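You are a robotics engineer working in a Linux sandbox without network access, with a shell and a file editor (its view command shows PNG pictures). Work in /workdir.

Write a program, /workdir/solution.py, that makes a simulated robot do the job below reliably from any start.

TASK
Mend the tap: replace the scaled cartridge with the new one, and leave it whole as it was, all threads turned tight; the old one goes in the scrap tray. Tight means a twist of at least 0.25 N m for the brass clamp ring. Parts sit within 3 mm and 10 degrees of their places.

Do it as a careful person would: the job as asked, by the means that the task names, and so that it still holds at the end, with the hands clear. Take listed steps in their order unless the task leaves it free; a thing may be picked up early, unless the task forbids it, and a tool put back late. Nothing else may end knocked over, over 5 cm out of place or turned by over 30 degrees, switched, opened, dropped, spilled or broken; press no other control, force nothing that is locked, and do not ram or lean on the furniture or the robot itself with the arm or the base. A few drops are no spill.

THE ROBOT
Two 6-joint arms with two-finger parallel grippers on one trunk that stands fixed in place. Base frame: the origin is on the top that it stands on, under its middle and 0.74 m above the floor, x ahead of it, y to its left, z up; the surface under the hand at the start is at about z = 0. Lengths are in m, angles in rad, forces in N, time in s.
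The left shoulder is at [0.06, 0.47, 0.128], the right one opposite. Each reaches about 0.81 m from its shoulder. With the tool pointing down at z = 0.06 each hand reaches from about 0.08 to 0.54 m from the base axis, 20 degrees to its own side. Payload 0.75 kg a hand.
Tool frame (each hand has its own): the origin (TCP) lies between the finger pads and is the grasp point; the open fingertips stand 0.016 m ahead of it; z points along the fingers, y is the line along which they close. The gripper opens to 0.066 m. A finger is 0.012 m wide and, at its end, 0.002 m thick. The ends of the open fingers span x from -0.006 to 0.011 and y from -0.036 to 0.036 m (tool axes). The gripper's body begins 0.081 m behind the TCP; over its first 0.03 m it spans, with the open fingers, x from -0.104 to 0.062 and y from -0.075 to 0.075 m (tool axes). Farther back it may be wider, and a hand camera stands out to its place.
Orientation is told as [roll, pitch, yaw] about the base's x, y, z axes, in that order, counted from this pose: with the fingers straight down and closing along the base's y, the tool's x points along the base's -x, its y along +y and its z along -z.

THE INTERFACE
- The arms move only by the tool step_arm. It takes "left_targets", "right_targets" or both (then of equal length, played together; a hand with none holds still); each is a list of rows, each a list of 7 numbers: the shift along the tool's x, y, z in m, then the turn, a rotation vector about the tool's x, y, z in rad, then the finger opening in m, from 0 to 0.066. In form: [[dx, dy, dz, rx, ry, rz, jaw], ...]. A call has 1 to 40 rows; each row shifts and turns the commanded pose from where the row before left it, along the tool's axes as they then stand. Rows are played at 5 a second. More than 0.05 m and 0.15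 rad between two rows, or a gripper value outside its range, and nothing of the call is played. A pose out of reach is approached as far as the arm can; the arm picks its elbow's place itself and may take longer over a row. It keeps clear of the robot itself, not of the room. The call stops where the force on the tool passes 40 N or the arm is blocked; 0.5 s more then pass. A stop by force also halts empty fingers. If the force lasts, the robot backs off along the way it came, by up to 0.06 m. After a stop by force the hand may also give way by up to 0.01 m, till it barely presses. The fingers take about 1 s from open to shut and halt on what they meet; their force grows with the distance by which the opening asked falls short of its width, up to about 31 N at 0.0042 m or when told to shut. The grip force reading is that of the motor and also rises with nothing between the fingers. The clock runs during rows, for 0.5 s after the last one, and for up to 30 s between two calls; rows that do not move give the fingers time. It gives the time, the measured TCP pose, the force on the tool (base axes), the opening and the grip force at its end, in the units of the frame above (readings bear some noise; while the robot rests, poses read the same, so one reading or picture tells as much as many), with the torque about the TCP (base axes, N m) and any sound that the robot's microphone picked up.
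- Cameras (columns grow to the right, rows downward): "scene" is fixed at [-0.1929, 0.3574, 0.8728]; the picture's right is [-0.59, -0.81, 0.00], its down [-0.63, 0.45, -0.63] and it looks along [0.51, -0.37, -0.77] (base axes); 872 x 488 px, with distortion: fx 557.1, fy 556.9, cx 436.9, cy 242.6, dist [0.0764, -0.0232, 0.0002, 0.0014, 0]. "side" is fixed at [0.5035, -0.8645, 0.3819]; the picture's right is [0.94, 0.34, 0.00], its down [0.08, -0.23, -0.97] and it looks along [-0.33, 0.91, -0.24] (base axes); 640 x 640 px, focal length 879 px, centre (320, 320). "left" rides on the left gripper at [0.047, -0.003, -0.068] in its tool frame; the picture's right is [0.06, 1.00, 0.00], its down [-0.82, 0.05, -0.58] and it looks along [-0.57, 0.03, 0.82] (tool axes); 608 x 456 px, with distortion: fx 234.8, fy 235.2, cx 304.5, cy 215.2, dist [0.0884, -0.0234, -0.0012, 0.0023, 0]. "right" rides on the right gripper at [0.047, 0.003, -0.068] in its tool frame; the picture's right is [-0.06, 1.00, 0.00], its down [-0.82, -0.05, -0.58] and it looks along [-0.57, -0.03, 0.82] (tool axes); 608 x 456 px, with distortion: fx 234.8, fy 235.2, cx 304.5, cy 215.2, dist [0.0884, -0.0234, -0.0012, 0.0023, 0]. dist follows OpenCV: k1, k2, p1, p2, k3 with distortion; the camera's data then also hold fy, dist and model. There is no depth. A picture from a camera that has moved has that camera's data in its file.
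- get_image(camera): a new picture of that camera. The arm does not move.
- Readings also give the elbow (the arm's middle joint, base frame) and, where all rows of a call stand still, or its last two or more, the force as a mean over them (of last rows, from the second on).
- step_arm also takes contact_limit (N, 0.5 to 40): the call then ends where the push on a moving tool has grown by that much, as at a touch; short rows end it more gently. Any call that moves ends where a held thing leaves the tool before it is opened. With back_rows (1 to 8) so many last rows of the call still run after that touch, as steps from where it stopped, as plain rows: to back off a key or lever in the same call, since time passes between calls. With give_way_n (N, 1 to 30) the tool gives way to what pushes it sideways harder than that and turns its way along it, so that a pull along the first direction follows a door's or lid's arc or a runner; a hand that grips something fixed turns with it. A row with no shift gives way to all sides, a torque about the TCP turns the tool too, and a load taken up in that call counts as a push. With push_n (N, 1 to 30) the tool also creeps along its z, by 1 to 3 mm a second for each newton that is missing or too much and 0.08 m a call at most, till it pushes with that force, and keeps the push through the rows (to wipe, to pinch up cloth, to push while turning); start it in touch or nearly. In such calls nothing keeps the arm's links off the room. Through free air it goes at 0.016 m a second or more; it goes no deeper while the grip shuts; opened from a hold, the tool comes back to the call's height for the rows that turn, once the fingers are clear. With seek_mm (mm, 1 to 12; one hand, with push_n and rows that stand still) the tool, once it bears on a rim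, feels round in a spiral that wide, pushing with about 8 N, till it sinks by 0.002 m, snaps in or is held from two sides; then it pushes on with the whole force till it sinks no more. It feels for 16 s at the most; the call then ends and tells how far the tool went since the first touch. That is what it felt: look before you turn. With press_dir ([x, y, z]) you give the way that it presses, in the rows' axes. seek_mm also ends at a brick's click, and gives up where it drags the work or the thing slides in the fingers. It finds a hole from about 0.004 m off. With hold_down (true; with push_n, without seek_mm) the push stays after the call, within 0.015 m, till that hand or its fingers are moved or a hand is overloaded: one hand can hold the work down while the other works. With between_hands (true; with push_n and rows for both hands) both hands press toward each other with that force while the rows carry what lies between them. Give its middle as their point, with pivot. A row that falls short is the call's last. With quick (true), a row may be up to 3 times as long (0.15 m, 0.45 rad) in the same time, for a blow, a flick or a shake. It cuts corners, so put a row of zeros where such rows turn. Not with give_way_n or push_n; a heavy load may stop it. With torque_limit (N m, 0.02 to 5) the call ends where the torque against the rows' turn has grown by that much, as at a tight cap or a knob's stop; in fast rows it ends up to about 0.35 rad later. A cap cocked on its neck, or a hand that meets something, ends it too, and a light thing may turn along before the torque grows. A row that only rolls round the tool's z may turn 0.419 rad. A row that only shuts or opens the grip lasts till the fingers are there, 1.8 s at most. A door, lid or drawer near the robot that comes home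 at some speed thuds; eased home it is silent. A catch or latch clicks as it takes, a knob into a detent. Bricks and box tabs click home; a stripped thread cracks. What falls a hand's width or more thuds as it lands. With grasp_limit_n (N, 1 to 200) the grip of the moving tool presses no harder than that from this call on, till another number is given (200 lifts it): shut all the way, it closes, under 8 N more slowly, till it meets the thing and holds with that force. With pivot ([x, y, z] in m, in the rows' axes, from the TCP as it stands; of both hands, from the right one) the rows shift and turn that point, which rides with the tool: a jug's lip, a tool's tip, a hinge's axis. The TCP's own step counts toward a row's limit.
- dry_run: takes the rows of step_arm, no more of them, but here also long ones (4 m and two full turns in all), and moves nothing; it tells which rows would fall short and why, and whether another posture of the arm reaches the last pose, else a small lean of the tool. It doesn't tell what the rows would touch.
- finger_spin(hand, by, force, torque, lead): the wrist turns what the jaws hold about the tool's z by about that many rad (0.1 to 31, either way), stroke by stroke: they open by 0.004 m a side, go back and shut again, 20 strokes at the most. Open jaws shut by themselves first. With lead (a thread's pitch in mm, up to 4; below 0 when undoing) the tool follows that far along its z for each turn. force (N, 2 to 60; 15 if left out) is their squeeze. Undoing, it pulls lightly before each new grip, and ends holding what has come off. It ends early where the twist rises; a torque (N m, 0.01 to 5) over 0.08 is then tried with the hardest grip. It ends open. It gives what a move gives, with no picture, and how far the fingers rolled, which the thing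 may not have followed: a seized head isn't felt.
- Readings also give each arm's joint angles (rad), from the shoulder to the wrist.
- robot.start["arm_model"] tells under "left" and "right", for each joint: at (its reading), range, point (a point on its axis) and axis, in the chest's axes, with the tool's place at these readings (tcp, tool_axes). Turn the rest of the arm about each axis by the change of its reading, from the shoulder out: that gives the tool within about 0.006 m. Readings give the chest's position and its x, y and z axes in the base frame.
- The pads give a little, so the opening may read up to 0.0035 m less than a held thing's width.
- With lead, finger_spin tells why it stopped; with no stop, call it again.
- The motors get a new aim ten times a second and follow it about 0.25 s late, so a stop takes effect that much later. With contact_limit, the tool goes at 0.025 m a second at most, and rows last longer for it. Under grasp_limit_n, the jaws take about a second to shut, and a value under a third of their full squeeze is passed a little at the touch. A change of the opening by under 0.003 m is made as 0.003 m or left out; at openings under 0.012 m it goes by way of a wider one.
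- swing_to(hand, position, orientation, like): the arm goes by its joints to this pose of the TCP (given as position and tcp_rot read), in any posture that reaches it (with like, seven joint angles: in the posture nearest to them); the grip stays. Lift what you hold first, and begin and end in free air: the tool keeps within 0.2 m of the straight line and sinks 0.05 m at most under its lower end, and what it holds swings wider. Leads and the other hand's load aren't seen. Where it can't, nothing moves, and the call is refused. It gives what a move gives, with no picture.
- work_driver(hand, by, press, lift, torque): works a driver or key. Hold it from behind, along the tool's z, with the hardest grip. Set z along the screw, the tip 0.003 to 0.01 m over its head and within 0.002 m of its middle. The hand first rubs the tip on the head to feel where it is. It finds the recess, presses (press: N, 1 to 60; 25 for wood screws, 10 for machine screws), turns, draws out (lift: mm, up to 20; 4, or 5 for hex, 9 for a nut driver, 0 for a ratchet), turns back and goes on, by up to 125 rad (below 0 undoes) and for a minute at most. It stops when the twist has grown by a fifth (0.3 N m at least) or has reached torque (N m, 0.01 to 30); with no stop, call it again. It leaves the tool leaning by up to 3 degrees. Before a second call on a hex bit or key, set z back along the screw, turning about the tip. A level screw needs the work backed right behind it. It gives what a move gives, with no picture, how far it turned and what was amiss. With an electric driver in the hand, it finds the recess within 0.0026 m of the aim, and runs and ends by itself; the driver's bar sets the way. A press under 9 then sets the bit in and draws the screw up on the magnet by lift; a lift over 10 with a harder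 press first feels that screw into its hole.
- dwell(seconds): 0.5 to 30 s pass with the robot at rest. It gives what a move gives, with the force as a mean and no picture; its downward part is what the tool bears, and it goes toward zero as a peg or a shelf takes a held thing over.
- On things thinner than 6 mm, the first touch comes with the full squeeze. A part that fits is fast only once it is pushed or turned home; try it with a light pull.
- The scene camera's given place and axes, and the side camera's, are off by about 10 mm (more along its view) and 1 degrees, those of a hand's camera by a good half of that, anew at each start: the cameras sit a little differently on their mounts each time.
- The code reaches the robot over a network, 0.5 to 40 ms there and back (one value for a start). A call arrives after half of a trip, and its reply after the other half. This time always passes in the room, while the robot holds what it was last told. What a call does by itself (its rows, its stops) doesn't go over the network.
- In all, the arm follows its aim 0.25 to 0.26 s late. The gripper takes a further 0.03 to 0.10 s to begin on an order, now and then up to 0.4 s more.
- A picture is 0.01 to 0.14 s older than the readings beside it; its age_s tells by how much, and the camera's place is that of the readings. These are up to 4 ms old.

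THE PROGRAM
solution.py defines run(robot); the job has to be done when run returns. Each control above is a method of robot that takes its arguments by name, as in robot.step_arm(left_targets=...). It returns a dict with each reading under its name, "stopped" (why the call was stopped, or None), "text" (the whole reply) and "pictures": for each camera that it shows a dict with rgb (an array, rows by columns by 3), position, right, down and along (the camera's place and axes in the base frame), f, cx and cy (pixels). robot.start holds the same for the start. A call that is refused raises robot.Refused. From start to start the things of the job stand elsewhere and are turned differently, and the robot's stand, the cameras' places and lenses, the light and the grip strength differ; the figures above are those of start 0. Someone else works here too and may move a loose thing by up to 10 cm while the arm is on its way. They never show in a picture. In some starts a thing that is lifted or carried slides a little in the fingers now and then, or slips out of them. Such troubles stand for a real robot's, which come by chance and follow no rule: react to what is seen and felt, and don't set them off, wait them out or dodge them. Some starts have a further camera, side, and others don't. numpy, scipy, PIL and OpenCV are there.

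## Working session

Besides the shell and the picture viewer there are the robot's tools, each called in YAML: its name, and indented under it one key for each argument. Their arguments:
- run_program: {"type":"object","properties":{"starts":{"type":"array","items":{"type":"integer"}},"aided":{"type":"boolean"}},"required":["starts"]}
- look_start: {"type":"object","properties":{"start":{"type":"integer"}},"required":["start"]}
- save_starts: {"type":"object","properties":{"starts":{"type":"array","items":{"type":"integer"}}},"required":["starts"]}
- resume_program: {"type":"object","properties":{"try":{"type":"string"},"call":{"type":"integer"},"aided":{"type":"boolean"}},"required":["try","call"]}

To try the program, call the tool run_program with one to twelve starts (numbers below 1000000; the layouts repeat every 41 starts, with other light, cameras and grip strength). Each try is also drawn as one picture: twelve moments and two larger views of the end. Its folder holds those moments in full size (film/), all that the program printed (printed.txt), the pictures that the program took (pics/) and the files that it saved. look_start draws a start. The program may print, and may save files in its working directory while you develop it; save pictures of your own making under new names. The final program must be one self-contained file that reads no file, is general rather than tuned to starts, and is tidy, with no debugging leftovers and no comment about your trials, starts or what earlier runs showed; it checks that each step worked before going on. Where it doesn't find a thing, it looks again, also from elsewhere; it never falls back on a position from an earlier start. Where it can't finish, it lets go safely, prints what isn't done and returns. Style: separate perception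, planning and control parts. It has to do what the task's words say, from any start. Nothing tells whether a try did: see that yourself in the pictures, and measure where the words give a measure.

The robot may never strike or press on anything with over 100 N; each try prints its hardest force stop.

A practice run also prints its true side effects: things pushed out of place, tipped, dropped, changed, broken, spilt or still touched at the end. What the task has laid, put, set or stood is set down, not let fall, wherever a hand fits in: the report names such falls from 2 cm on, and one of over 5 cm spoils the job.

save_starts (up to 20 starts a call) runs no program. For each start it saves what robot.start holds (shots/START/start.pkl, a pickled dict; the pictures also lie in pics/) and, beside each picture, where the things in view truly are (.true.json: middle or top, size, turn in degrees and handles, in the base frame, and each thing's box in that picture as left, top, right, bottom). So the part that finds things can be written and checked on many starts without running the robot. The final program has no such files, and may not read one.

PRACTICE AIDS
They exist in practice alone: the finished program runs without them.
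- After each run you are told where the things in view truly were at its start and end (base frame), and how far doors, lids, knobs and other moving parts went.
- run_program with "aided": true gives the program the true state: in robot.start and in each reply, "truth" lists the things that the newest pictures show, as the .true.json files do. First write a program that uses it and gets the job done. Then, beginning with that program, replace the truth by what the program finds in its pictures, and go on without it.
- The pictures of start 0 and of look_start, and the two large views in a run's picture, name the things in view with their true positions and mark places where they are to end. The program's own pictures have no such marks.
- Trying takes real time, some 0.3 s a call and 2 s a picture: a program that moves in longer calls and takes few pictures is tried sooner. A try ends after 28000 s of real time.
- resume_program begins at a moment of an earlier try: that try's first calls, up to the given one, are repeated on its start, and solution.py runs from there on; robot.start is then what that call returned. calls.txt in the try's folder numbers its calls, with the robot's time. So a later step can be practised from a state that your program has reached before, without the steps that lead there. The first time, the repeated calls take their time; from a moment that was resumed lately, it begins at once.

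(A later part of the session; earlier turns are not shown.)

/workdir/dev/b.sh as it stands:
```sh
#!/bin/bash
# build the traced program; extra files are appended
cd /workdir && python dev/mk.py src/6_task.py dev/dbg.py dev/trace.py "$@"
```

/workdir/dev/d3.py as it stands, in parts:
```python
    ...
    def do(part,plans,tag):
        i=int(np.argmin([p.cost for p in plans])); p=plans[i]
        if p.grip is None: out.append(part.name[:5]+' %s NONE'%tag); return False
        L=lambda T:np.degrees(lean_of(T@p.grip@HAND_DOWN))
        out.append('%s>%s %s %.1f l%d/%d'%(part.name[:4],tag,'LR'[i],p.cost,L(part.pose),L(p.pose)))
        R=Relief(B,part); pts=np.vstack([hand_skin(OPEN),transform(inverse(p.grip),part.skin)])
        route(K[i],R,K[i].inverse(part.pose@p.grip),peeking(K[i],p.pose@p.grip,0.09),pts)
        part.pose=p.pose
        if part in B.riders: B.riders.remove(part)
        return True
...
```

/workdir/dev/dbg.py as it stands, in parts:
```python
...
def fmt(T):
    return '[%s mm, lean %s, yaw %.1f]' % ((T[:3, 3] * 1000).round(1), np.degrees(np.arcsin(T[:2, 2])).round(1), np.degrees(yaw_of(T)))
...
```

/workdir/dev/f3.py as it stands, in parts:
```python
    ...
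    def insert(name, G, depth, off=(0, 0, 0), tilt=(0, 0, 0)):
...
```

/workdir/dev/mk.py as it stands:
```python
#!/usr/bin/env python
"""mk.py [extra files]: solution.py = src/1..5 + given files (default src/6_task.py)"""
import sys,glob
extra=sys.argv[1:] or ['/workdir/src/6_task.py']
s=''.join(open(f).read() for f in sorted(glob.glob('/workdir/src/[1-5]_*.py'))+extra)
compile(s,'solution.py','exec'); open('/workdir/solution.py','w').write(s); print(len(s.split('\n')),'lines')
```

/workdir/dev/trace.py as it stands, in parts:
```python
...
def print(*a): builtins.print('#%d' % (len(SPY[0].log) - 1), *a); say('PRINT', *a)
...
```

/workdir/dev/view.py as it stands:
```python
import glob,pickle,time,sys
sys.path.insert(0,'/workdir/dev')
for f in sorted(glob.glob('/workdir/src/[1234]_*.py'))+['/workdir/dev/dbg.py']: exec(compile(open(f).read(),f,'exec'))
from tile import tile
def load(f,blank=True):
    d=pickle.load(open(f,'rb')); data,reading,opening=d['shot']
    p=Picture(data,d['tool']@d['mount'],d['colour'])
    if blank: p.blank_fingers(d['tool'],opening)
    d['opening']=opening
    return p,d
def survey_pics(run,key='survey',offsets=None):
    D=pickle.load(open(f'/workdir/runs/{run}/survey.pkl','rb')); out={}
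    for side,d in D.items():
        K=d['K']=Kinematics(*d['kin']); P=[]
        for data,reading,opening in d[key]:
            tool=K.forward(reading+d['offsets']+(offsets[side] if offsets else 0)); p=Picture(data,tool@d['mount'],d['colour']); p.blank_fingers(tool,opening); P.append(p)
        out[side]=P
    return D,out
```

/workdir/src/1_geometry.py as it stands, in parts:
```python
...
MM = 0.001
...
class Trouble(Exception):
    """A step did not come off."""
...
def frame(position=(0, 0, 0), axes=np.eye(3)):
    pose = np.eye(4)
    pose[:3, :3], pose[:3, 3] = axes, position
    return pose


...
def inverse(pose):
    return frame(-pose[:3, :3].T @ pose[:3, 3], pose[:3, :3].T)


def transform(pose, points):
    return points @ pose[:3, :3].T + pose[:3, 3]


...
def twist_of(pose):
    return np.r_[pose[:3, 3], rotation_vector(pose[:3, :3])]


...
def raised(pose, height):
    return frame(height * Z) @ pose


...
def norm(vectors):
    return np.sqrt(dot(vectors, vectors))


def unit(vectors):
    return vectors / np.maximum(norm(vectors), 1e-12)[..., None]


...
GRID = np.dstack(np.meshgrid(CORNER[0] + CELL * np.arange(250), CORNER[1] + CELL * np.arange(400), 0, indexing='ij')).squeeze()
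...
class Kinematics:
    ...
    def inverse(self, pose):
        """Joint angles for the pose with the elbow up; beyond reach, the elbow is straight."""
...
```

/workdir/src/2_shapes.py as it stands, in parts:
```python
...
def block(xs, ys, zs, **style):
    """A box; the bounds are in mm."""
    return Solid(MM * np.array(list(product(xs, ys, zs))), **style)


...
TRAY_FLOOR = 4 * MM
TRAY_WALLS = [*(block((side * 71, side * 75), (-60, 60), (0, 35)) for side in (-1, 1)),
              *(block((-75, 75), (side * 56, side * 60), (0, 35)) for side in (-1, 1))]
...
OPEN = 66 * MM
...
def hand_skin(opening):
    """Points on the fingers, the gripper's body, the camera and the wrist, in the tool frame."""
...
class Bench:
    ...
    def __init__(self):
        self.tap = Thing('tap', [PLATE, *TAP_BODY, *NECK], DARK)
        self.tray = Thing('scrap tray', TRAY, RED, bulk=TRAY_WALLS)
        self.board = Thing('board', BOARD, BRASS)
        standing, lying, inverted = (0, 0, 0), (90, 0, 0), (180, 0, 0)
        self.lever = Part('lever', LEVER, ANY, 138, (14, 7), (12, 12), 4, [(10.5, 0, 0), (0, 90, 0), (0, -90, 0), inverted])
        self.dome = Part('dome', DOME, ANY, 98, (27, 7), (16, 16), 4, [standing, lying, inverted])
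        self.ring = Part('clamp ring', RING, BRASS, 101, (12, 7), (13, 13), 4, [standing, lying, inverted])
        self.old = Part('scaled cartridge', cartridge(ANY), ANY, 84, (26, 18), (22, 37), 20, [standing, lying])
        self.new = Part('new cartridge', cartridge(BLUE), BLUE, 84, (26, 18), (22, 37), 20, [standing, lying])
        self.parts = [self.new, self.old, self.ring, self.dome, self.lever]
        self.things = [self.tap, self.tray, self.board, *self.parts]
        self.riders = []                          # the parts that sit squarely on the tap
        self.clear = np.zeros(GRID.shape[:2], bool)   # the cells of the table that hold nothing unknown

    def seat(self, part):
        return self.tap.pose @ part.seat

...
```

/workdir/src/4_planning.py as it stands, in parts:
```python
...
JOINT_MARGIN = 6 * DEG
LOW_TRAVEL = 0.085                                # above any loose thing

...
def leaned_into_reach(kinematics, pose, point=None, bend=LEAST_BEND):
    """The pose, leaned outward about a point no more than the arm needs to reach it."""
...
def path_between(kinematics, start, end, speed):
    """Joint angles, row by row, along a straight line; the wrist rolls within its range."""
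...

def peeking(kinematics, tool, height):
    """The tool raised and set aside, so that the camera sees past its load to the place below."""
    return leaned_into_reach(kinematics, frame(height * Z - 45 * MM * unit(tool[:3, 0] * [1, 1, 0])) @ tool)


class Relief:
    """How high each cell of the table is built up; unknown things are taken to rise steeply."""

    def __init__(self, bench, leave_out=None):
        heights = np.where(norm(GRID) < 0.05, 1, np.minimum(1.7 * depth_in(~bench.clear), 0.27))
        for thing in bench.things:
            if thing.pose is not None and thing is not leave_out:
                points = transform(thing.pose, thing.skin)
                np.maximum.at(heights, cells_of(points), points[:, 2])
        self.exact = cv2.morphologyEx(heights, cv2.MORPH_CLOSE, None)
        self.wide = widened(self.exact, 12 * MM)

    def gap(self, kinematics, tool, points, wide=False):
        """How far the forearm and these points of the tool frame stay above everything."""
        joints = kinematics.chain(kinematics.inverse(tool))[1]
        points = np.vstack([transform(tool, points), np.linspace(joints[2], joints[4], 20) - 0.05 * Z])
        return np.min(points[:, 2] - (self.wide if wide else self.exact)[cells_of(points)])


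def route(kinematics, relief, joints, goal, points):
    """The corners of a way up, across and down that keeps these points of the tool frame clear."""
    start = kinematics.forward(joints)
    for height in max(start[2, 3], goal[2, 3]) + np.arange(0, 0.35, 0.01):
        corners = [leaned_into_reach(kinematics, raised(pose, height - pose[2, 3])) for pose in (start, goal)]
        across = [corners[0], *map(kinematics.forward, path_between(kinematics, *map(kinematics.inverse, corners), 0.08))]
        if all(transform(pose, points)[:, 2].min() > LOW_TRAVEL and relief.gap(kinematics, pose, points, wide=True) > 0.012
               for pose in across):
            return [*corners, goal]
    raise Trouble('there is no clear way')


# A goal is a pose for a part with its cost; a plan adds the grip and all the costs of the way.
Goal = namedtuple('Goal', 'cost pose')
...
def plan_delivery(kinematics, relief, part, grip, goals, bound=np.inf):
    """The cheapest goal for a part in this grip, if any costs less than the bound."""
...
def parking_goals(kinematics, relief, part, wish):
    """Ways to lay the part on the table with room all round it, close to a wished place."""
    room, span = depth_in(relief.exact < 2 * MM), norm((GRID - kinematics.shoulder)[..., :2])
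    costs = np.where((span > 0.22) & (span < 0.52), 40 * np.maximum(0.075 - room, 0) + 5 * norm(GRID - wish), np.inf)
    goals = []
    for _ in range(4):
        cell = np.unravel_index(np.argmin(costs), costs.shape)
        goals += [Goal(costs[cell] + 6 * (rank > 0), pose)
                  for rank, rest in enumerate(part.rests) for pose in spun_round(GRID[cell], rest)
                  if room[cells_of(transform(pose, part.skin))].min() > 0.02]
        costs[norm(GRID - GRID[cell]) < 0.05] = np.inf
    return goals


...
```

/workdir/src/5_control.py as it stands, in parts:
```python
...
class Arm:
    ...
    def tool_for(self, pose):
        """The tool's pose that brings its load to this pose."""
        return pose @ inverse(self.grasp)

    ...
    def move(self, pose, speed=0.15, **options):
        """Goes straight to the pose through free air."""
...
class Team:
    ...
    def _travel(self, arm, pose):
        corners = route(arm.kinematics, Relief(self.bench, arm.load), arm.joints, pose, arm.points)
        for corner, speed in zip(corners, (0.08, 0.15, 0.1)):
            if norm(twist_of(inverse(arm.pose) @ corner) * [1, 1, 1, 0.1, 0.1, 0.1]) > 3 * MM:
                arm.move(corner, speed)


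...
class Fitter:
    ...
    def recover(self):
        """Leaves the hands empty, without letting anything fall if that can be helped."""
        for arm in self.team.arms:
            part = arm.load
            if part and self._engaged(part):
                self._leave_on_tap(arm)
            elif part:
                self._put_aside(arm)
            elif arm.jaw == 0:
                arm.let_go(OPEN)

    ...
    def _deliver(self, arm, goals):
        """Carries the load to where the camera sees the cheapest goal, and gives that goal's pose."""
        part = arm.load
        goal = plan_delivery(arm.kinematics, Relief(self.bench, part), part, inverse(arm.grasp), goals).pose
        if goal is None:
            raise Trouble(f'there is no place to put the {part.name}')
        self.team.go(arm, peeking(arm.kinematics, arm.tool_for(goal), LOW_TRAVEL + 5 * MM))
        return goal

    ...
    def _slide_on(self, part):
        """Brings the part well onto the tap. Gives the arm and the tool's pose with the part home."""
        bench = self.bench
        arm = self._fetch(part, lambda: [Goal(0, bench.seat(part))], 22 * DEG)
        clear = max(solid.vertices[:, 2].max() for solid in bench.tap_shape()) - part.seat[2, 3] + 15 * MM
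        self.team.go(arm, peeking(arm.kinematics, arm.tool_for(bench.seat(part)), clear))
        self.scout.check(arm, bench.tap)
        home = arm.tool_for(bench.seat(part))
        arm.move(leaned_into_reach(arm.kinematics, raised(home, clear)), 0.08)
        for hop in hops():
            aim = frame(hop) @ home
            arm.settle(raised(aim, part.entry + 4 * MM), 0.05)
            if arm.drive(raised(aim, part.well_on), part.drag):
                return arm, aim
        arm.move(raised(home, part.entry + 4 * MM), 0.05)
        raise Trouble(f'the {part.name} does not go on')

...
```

```bash
cd /workdir && cat > /tmp/dbg1.py <<'EOF'
import sys; sys.argv=['x','5']
try: exec(open('/workdir/dev/d3.py').read())
except Exception as e:
    tb=e.__traceback__
    while tb.tb_next: tb=tb.tb_next
    L=tb.tb_frame.f_locals; k=L['kinematics']; R=L['relief']; print(out); print(np.degrees(k.limits).round()); print('start',fmt(L['start']),np.degrees(L['joints']).round()); print('goal',fmt(L['goal']),np.degrees(k.inverse(L['goal'])).round())
    for h in np.arange(0.1,0.4,0.03):
        corners=[leaned_into_reach(k,raised(p,h-p[2,3])) for p in(L['start'],L['goal'])]
        across=[corners[0],*map(k.forward,path_between(k,*map(k.inverse,corners),0.08))]
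        print(round(h,2),np.array([R.gap(k,p,L['points'],True) for p in across[::3]]).round(2))
EOF
python /tmp/dbg1.py
```

```text
['leve>p L 0.9 l0/10', 'dome>p L 1.6 l0/0', 'clam>p L 1.7 l0/0', 'scal>tray R 0.1 l0/0', 'new c tap NONE', 'new >p L 7.0 l32/59', 'new >tap L 0.1 l0/0', 'clam>tap L 0.6 l0/0', 'dome>tap L 0.6 l0/0', 'leve>tap L 0.4 l10/0']
[[-175.  175.]
 [-104.   70.]
 [   2.  178.]
 [-175.  175.]
 [-105.  126.]
 [-175.  175.]]
start [[ 66.7 228.7  23.1] mm, lean [5.2 9.1], yaw -135.0] [ 92.  -0. 134.  -6.  55.  -9.]
goal [[160.8  -0.1 248. ] mm, lean [0. 0.], yaw 0.0] [ 78.  28.  46.  -0. 106. -88.]
0.1 [ 0.08  0.08 -0.79 -0.91 -0.91 -0.91]
0.13 [ 0.11  0.11 -0.76 -0.88 -0.88 -0.88]
0.16 [ 0.14  0.14 -0.73 -0.85 -0.85 -0.85]
0.19 [ 0.17  0.17 -0.7  -0.82 -0.82 -0.82]
0.22 [ 0.19  0.2  -0.67 -0.79 -0.79 -0.79]
0.25 [ 0.2   0.2  -0.64 -0.76 -0.76 -0.76]
0.28 [ 0.2   0.2  -0.61 -0.73 -0.73 -0.73]
0.31 [ 0.2   0.2   0.26 -0.7  -0.7  -0.7 ]
0.34 [ 0.2   0.21  0.26 -0.67 -0.67 -0.67]
0.37 [ 0.2   0.22  0.26 -0.63 -0.64 -0.64]
0.4 [ 0.22  0.25  0.28  0.32 -0.61 -0.61 -0.54]
```

```bash
cd /workdir && python - <<'EOF'
p='src/4_planning.py'; s=open(p).read()
a=s.index("def peeking"); b=s.index("class Relief")
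s=s[:a]+'''def peeking(kinematics, relief, tool, height):
    """The tool raised and set aside, so that the camera sees past its load to the place below."""
    for shift in (45 * MM, 30 * MM, 15 * MM, 0):
        pose = leaned_into_reach(kinematics, frame(height * Z - shift * unit(tool[:3, 0] * [1, 1, 0])) @ tool)
        if relief.gap(kinematics, pose, hand_skin(OPEN), wide=True) > 0.005:
            break
    return pose


'''+s[b:]
s=s.replace("heights = np.where(norm(GRID) < 0.05, 1,","heights = np.where(norm(GRID) < TRUNK, 1,")
s=s.replace("LOW_TRAVEL = ","TRUNK = 0.03                                      # its radius\nLOW_TRAVEL = ")
open(p,'w').write(s)
p='src/5_control.py'; s=open(p).read()
s=s.replace('''        part = arm.load
        goal = plan_delivery(arm.kinematics, Relief(self.bench, part), part, inverse(arm.grasp), goals).pose
''','''        part, relief = arm.load, Relief(self.bench, arm.load)
        goal = plan_delivery(arm.kinematics, relief, part, inverse(arm.grasp), goals).pose
''')
s=s.replace("peeking(arm.kinematics, arm.tool_for(goal), LOW","peeking(arm.kinematics, relief, arm.tool_for(goal), LOW")
s=s.replace("peeking(arm.kinematics, arm.tool_for(bench.seat(part)), clear)","peeking(arm.kinematics, Relief(bench, part), arm.tool_for(bench.seat(part)), clear)")
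open(p,'w').write(s)
EOF
sed -i 's/peeking(K\[i\],p.pose/peeking(K[i],R,p.pose/' dev/d3.py; python dev/d3.py 3 5 6 8 11 12 15 20 26 32 33 37
```

```text
3 leve>p L 0.6 l0/10 | dome>p L 1.1 l0/0 | clam>p L 1.2 l0/0 | scal>tray R 0.1 l0/0 | new c tap NONE | new >p L 8.1 l30/59 | new >tap L 0.2 l0/0 | clam>tap L 0.6 l0/0 | dome>tap L 0.6 l0/0 | leve>tap L 0.6 l10/0 3s
5 leve>p L 0.9 l0/10 | dome>p L 1.6 l0/0 | clam>p L 1.7 l0/0 | scal>tray R 0.1 l0/0 | new c tap NONE | new >p L 7.0 l32/59 | new >tap L 0.1 l0/0 | clam>tap L 0.6 l0/0 | dome>tap L 0.6 l0/0 | leve>tap L 0.4 l10/0 3s
6 leve>p L 1.0 l0/10 | dome>p L 1.4 l0/0 | clam>p L 1.6 l0/0 | scal>tray R 0.1 l0/0 | new >tap L 0.4 l0/0 | clam>tap L 0.6 l0/0 | dome>tap L 0.6 l0/0 | leve>tap L 0.7 l10/0 2s
8 leve>p R 0.8 l0/10 | dome>p R 1.1 l0/0 | clam>p R 1.2 l0/0 | scal>tray R 0.1 l0/0 | new >tap L 0.2 l2/0 | clam>tap R 0.6 l0/0 | dome>tap R 0.6 l0/0 | leve>tap R 0.7 l10/0 2sTraceback (most recent call last):
  File "/workdir/dev/d3.py", line 26, in <module>
    for p in(B.lever,B.dome,B.ring): park(p)
                                     ~~~~^^^
  File "/workdir/dev/d3.py", line 20, in park
    R=Relief(B,part); do(part,[plan_transfer(k,R,part,part.tap_hold if part in B.riders else part.table_hold,parking(k,R,part)) for k in K],'p')
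                      ~~^^^^^^^^^^^^^^^^^^^^^^^^^^^^^^^^^^^^^^^^^^^^^^^^^^^^^^^^^^^^^^^^^^^^^^^^^^^^^^^^^^^^^^^^^^^^^^^^^^^^^^^^^^^^^^^^^^^^^^^^
  File "/workdir/dev/d3.py", line 15, in do
    route(K[i],R,K[i].inverse(part.pose@p.grip),peeking(K[i],R,p.pose@p.grip,0.09),pts)
    ~~~~~^^^^^^^^^^^^^^^^^^^^^^^^^^^^^^^^^^^^^^^^^^^^^^^^^^^^^^^^^^^^^^^^^^^^^^^^^^^^^^
  File "/workdir/src/4_planning.py", line 132, in route
    raise Trouble('there is no clear way')
Trouble: there is no clear way
```

```bash
cd /workdir && python - <<'EOF'
p='src/4_planning.py'; s=open(p).read()
a=s.index("def route("); b=s.index("# A goal is a pose")
s=s[:a]+'''def route(kinematics, relief, start, goal, points):
    """The corners of a way up, across and down that keeps these points of the tool frame clear."""
    def poses_between(first, last):
        joints = path_between(kinematics, kinematics.inverse(first), kinematics.inverse(last), 0.08)
        return [first, *map(kinematics.forward, joints)]

    def clear(pose):
        return transform(pose, points)[:, 2].min() > LOW_TRAVEL and relief.gap(kinematics, pose, points, wide=True) > 0.012

    for detour, height in product((0, 0.05, 0.1), max(start[2, 3], goal[2, 3]) + np.arange(0, 0.32, 0.01)):
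        corners = [leaned_into_reach(kinematics, raised(pose, height - pose[2, 3])) for pose in (start, goal)]
        if detour:
            straight = poses_between(*corners)
            corners.insert(1, leaned_into_reach(kinematics, frame(detour * X) @ straight[len(straight) // 2]))
        if all(clear(pose) for leg in zip(corners, corners[1:]) for pose in poses_between(*leg)):
            return [*corners, goal]
    raise Trouble('there is no clear way')


'''+s[b:]
s=s.replace('''    costs = np.where((span > 0.22) & (span < 0.52), 40 * np.maximum(0.075 - room, 0) + 5 * norm(GRID - wish), np.inf)
''','''    handy = (span > 0.22) & (span < 0.52) & (GRID[..., 0] > 0.08) & (norm(GRID) > 0.18)
    costs = np.where(handy, 40 * np.maximum(0.075 - room, 0) + 5 * norm(GRID - wish), np.inf)
''')
open(p,'w').write(s)
p='src/5_control.py'; s=open(p).read()
s=s.replace('''        corners = route(arm.kinematics, Relief(self.bench, arm.load), arm.joints, pose, arm.points)
        for corner, speed in zip(corners, (0.08, 0.15, 0.1)):
            if norm(twist_of(inverse(arm.pose) @ corner) * [1, 1, 1, 0.1, 0.1, 0.1]) > 3 * MM:
                arm.move(corner, speed)
''','''        for corner in route(arm.kinematics, Relief(self.bench, arm.load), arm.pose, pose, arm.points):
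            step = twist_of(inverse(arm.pose) @ corner)
            if norm(step[:3]) + 0.1 * norm(step[3:]) > 3 * MM:
                arm.move(corner, 0.15 if norm(step[:3]) > 0.1 else 0.08)
''')
open(p,'w').write(s)
EOF
sed -i 's/K\[i\].inverse(part.pose@p.grip),peeking/part.pose@p.grip,peeking/' dev/d3.py; python dev/d3.py 3 5 6 8 11 12 15 20 26 32 33 37; dev/b.sh
```

```text
3 leve>p L 0.6 l0/10 | dome>p L 1.1 l0/0 | clam>p L 1.5 l0/0 | scal>tray R 0.1 l0/0 | new c tap NONE | new >p L 8.1 l30/59 | new >tap L 0.2 l0/0 | clam>tap L 0.6 l0/0 | dome>tap L 0.6 l0/0 | leve>tap L 0.6 l10/0 3s
5 leve>p L 0.9 l0/10 | dome>p L 1.6 l0/0 | clam>p L 1.7 l0/0 | scal>tray R 0.1 l0/0 | new c tap NONE | new >p L 6.4 l42/50 | new >tap L 0.1 l0/0 | clam>tap L 0.6 l0/0 | dome>tap L 0.6 l0/0 | leve>tap L 0.4 l10/0 3s
6 leve>p L 1.2 l0/10 | dome>p L 1.6 l0/0 | clam>p L 1.6 l0/0 | scal>tray R 0.1 l0/0 | new >tap L 0.4 l0/0 | clam>tap L 0.6 l0/0 | dome>tap L 0.6 l0/0 | leve>tap L 0.7 l10/0 2s
8 leve>p R 0.8 l0/10 | dome>p R 1.1 l0/0 | clam>p R 1.2 l0/0 | scal>tray R 0.1 l0/0 | new >tap L 0.2 l2/0 | clam>tap R 0.6 l0/0 | dome>tap R 0.6 l0/0 | leve>tap R 0.7 l10/0 2s
11 leve>p R 0.7 l0/10 | dome>p R 1.6 l0/0 | clam>p R 1.9 l0/0 | scal>tray R 0.1 l0/0 | new >tap L 0.3 l2/0 | clam>tap R 0.6 l0/0 | dome>tap R 0.6 l0/0 | leve>tap R 0.4 l10/0 2s
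12 leve>p L 0.6 l0/10 | dome>p L 1.1 l0/0 | clam>p L 1.5 l0/0 | scal>tray R 0.1 l0/0 | new c tap NONE | new >p L 8.4 l1/0 | new c tap NONE | new >p L 8.0 l30/59 | new >tap L 0.1 l0/0 | clam>tap L 0.6 l0/0 | dome>tap L 0.6 l0/0 | leve>tap L 0.4 l10/0 3s
15 leve>p R 0.6 l0/10 | dome>p R 1.8 l0/0 | clam>p R 1.8 l0/0 | scal>tray R 0.1 l0/0 | new >tap L 0.6 l16/0 | clam>tap R 0.6 l0/0 | dome>tap R 0.6 l0/0 | leve>tap R 0.5 l10/0 2s
20 leve>p R 0.8 l0/10 | dome>p R 1.5 l0/0 | clam>p R 1.9 l0/0 | scal>tray R 0.1 l0/0 | new >tap L 0.4 l1/0 | clam>tap R 1.1 l0/0 | dome>tap R 0.6 l0/0 | leve>tap R 0.6 l10/0 2s
26 leve>p L 0.4 l0/10 | dome>p L 1.5 l0/0 | clam>p L 1.9 l0/0 | scal>tray R 0.2 l0/0 | new >tap L 0.6 l14/0 | clam>tap L 0.6 l0/0 | dome>tap L 0.6 l0/0 | leve>tap L 0.3 l10/0 2s
32 leve>p L 1.2 l0/10 | dome>p L 1.3 l0/0 | clam>p L 1.4 l0/0 | scal>tray R 0.3 l10/10 | new >tap L 0.4 l2/0 | clam>tap L 0.6 l0/0 | dome>tap L 0.6 l0/0 | leve>tap L 0.5 l10/0 2s
33 leve>p L 0.7 l0/10 | dome>p L 1.6 l0/0 | clam>p L 1.8 l0/0 | scal>tray R 0.3 l10/10 | new >tap L 0.3 l1/0 | clam>tap L 0.6 l0/0 | dome>tap L 0.6 l0/0 | leve>tap L 0.6 l10/0 2s
37 leve>p L 0.5 l0/10 | dome>p L 1.1 l0/0 | clam>p L 1.4 l0/0 | scal>tray L 1.1 l19/19 | new >tap L 0.1 l0/0 | clam>tap L 0.6 l0/0 | dome>tap L 0.6 l0/0 | leve>tap L 0.5 l10/0 2s
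1815 lines
```

View /workdir/pics/t.png

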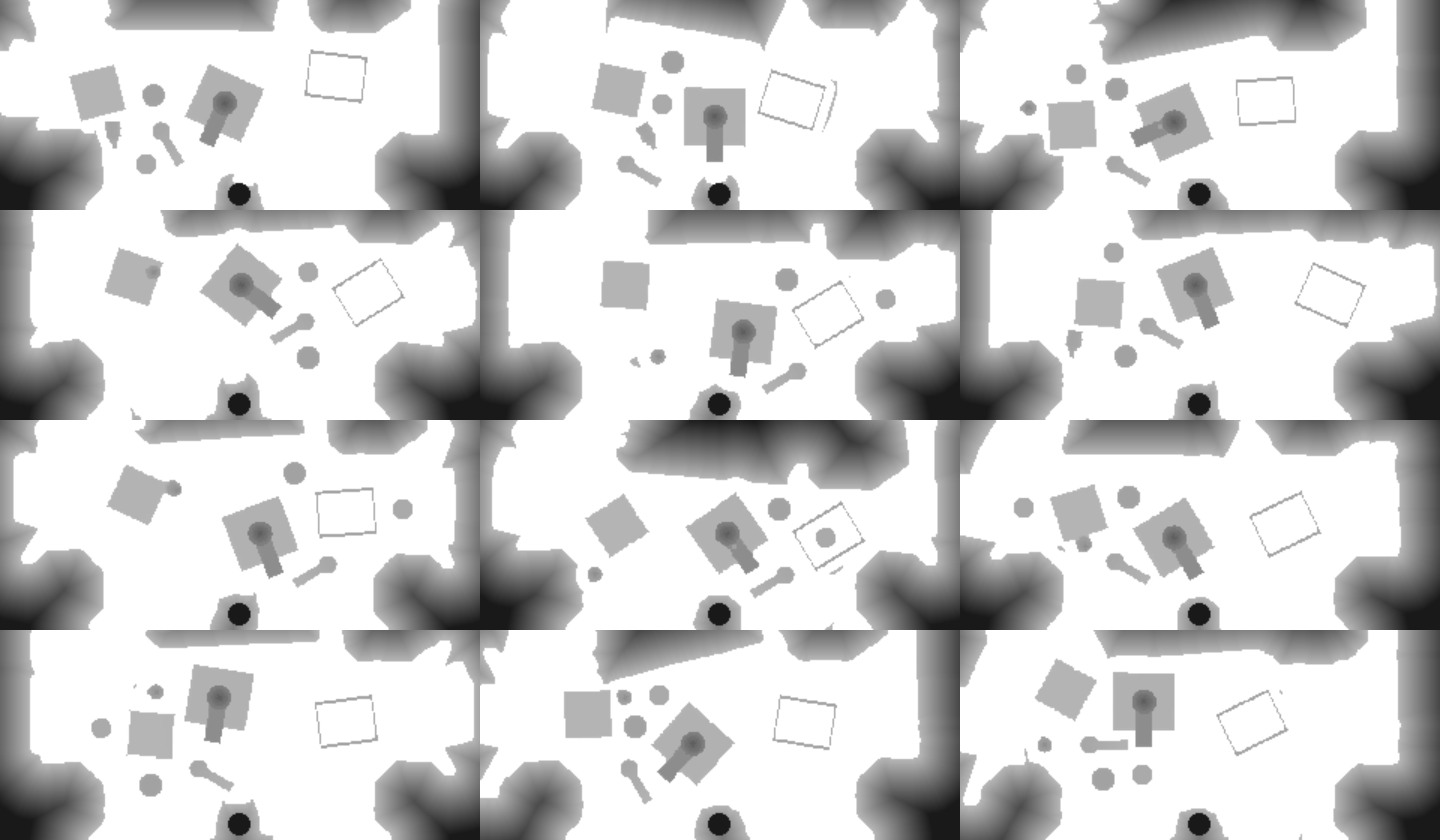

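```bash
cd /workdir && python - <<'EOF'
p='src/2_shapes.py'; s=open(p).read()
s=s.replace('''TRAY_WALLS = [*(block(''','''TRAY_SHELL = [block((-75, 75), (-60, 60), (0, 4)),
              *(block(''').replace("bulk=TRAY_WALLS","bulk=TRAY_SHELL")
open(p,'w').write(s)
p='src/4_planning.py'; s=open(p).read()
s=s.replace("40 * np.maximum(0.075 - room, 0) + 5 * norm","40 * np.maximum(0.085 - room, 0) + 4 * norm")
open(p,'w').write(s)
EOF
dev/b.sh
```

```text
1816 lines
```

run_program:
  starts: [0,3,8,15]
  aided: true

```text
start 0: the program ran to its end; ended at 514 s after 244 calls; force stops 0; side effects: none; picture: runs/019_start0/film.png
truly, at the start (base frame, m): spare basin tap middle [0.226, 0.099, 0.055], turned -75.0 degrees; new cartridge middle [0.302, 0.354, 0.042], turned -153.0 degrees; chrome dome middle [0.245, 0.105, 0.117], turned -75.0 degrees; chrome lever middle [0.207, 0.094, 0.15], turned -75.0 degrees; scrap top [0.244, -0.141, 0.004], turned -81.0 degrees; cartridge board middle [0.257, 0.362, 0.004], turned -61.0 degrees; tap leaflet middle [0.527, 0.162, 0.133], turned -81.0 degrees; blue shorts middle [0.539, -0.299, 0.033], its own corners (two of the hem, then the upper outer ends) [[0.493, -0.289, 0.001], [0.502, -0.419, 0.001], [0.607, -0.417, 0.006], [0.632, -0.269, 0.002]], the middle of its top edge [0.559, -0.375, 0.001], 18% lying open
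truly, at the end (base frame, m): spare basin tap middle [0.227, 0.1, 0.055], turned -74.0 degrees; new cartridge middle [0.302, 0.354, 0.042], turned -153.0 degrees; brass clamp ring middle [0.246, 0.106, 0.113], turned -74.0 degrees; chrome dome middle [0.246, 0.106, 0.117], turned -74.0 degrees; chrome lever middle [0.161, 0.309, 0.012], turned -141.0 degrees; scaled cartridge middle [0.246, 0.104, 0.118], turned -74.0 degrees; scrap top [0.244, -0.141, 0.004], turned -81.0 degrees; cartridge board middle [0.257, 0.362, 0.004], turned -61.0 degrees; scrap tray middle [0.244, -0.141, 0.018], turned -81.0 degrees; blue shorts middle [0.539, -0.299, 0.033], its own corners (two of the hem, then the upper outer ends) [[0.493, -0.289, 0.001], [0.502, -0.419, 0.001], [0.607, -0.417, 0.006], [0.632, -0.269, 0.002]], the middle of its top edge [0.559, -0.375, 0.001], 18% lying open; tap leaflet middle [0.527, 0.162, 0.133], turned -81.0 degrees
#99 Trouble: the lever slipped out of the fingers.
#204 Trouble: the lever cannot be gripped where it is.
#217 Trouble: the lever cannot be gripped where it is.
#229 Trouble: the lever cannot be gripped where it is.
#241 Trouble: the lever cannot be gripped where it is.
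#244 Not done: take off the lever; take off the dome; take off the clamp ring; put the scaled cartridge in the scrap tray; fit the new cartridge; screw the clamp ring tight; fit the dome; fit the lever.

start 3: the program ran to its end; ended at 1011 s after 549 calls; force stops 1, the hardest at 40 N; side effects: none; picture: runs/019_start3/film.png
truly, at the start (base frame, m): spare basin tap middle [0.22, 0.049, 0.055], turned -114.0 degrees; new cartridge middle [0.151, 0.339, 0.017], turned 96.0 degrees; chrome dome middle [0.238, 0.041, 0.117], turned -114.0 degrees; chrome lever middle [0.202, 0.057, 0.15], turned -114.0 degrees; scrap top [0.314, -0.257, 0.004], turned -96.0 degrees; tap leaflet middle [0.532, 0.119, 0.133], turned -90.0 degrees; scrap tray middle [0.314, -0.257, 0.018], turned -96.0 degrees; cartridge board middle [0.264, 0.38, 0.004], turned -75.0 degrees; blue shorts middle [0.539, -0.299, 0.033], its own corners (two of the hem, then the upper outer ends) [[0.493, -0.289, 0.001], [0.502, -0.419, 0.001], [0.607, -0.417, 0.006], [0.632, -0.269, 0.002]], the middle of its top edge [0.559, -0.375, 0.001], 18% lying open
truly, at the end (base frame, m): spare basin tap middle [0.221, 0.049, 0.055], turned -114.0 degrees; new cartridge middle [0.151, 0.339, 0.017], turned 96.0 degrees; brass clamp ring middle [0.359, 0.163, 0.012], turned 120.0 degrees; chrome dome middle [0.264, 0.215, 0.019], turned -90.0 degrees; chrome lever middle [0.135, 0.185, 0.009], turned -30.0 degrees; scaled cartridge middle [0.313, -0.256, 0.038], turned -176.0 degrees; scrap top [0.314, -0.257, 0.004], turned -96.0 degrees; cartridge board middle [0.264, 0.38, 0.004], turned -75.0 degrees; scrap tray middle [0.314, -0.257, 0.018], turned -96.0 degrees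; blue shorts middle [0.539, -0.299, 0.033], its own corners (two of the hem, then the upper outer ends) [[0.493, -0.289, 0.001], [0.502, -0.419, 0.001], [0.607, -0.417, 0.006], [0.632, -0.269, 0.002]], the middle of its top edge [0.559, -0.375, 0.001], 18% lying open
#59 Trouble: the left arm could not be calibrated.
#109 Trouble: the left arm could not be calibrated.
#159 Trouble: the left arm could not be calibrated.
#211 Trouble: the left arm could not be calibrated.
#462 Trouble: the scaled cartridge slipped out of the fingers.
#530 Trouble: the left arm was stopped on its way.
#536 Trouble: the left arm was stopped on its way.
#540 Trouble: the left arm was stopped on its way.
#544 Trouble: the left arm was stopped on its way.
#547 Trouble: the left arm was stopped on its way.
#549 Not done: fit the new cartridge; screw the clamp ring tight; fit the dome; fit the lever.

start 8: the program ran to its end; ended at 888 s after 631 calls; force stops 2, the hardest at 40 N; side effects: none; picture: runs/019_start8/film.png
truly, at the start (base frame, m): spare basin tap middle [0.306, -0.019, 0.055], turned -38.0 degrees; new cartridge middle [0.349, 0.225, 0.042], turned -112.0 degrees; chrome dome middle [0.318, -0.003, 0.117], turned -38.0 degrees; chrome lever middle [0.294, -0.034, 0.15], turned -38.0 degrees; scrap top [0.301, -0.346, 0.004], turned -58.0 degrees; tap leaflet middle [0.559, -0.036, 0.133], turned -86.0 degrees; scrap tray middle [0.301, -0.346, 0.018], turned -58.0 degrees; cartridge board middle [0.337, 0.284, 0.004], turned -108.0 degrees; blue shorts middle [0.539, -0.399, 0.033], its own corners (two of the hem, then the upper outer ends) [[0.493, -0.389, 0.001], [0.502, -0.519, 0.001], [0.607, -0.517, 0.006], [0.632, -0.369, 0.002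]], the middle of its top edge [0.559, -0.475, 0.001], 18% lying open
truly, at the end (base frame, m): spare basin tap middle [0.306, -0.019, 0.055], turned -38.0 degrees; new cartridge middle [0.319, -0.004, 0.118], turned -39.0 degrees; brass clamp ring middle [0.318, -0.003, 0.113], turned 147.0 degrees; chrome dome middle [0.318, -0.003, 0.117], turned -38.0 degrees; chrome lever middle [0.293, -0.034, 0.15], turned -39.0 degrees; scaled cartridge middle [0.298, -0.345, 0.038], turned -119.0 degrees; scrap top [0.301, -0.346, 0.004], turned -58.0 degrees; scrap tray middle [0.301, -0.346, 0.018], turned -58.0 degrees; cartridge board middle [0.337, 0.284, 0.004], turned -108.0 degrees; blue shorts middle [0.539, -0.399, 0.033], its own corners (two of the hem, then the upper outer ends) [[0.493, -0.389, 0.001], [0.502, -0.519, 0.001], [0.607, -0.517, 0.006], [0.632, -0.369, 0.002]], the middle of its top edge [0.559, -0.475, 0.001], 18% lying open; iron middle [0.14, 0.77, 0.215], turned 70.0 degrees
truly, parts that move: iron heat dial turns from 0 (shut) to 270 (open) degrees: 0 at the start, 0 to 0 on the way, 0 at the end
#179 Trouble: the clamp ring does not come off.
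#468 Trouble: the clamp ring does not get tight.
#510 Trouble: the clamp ring does not get tight.
#631 The tap is mended.

start 15: the program ran to its end; ended at 915 s after 588 calls; force stops 0; side effects: none; picture: runs/019_start15/film.png
truly, at the start (base frame, m): spare basin tap middle [0.198, -0.061, 0.055], turned -69.0 degrees; new cartridge middle [0.336, 0.177, 0.037], turned 13.0 degrees; chrome dome middle [0.217, -0.054, 0.117], turned -69.0 degrees; chrome lever middle [0.18, -0.068, 0.15], turned -69.0 degrees; scrap top [0.274, -0.285, 0.004], turned -85.0 degrees; scrap tray middle [0.274, -0.285, 0.018], turned -85.0 degrees; cartridge board middle [0.318, 0.277, 0.004], turned -115.0 degrees; blue shorts middle [0.539, -0.349, 0.033], its own corners (two of the hem, then the upper outer ends) [[0.493, -0.339, 0.001], [0.502, -0.469, 0.001], [0.607, -0.467, 0.006], [0.632, -0.319, 0.002]], the middle of its top edge [0.559, -0.425, 0.001], 18% lying open; tap leaflet middle [0.571, 0.045, 0.133], turned -86.0 degrees
truly, at the end (base frame, m): spare basin tap middle [0.199, -0.062, 0.055], turned -70.0 degrees; new cartridge middle [0.218, -0.057, 0.118], turned -70.0 degrees; brass clamp ring middle [0.218, -0.056, 0.113], turned 126.0 degrees; chrome dome middle [0.218, -0.056, 0.117], turned -70.0 degrees; chrome lever middle [0.181, -0.069, 0.15], turned -70.0 degrees; scaled cartridge middle [0.273, -0.286, 0.038], turned -86.0 degrees; scrap top [0.274, -0.285, 0.004], turned -85.0 degrees; scrap tray middle [0.274, -0.285, 0.018], turned -85.0 degrees; cartridge board middle [0.318, 0.277, 0.004], turned -115.0 degrees; blue shorts middle [0.539, -0.349, 0.033], its own corners (two of the hem, then the upper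 outer ends) [[0.493, -0.339, 0.001], [0.502, -0.469, 0.001], [0.607, -0.467, 0.006], [0.632, -0.319, 0.002]], the middle of its top edge [0.559, -0.425, 0.001], 18% lying open
truly, parts that move: iron heat dial turns from 0 (shut) to 270 (open) degrees: 0 at the start, 0 to 0 on the way, 0 at the end
#52 Trouble: the left arm could not be calibrated.
#482 Trouble: the clamp ring does not get tight.
#588 The tap is mended.
```

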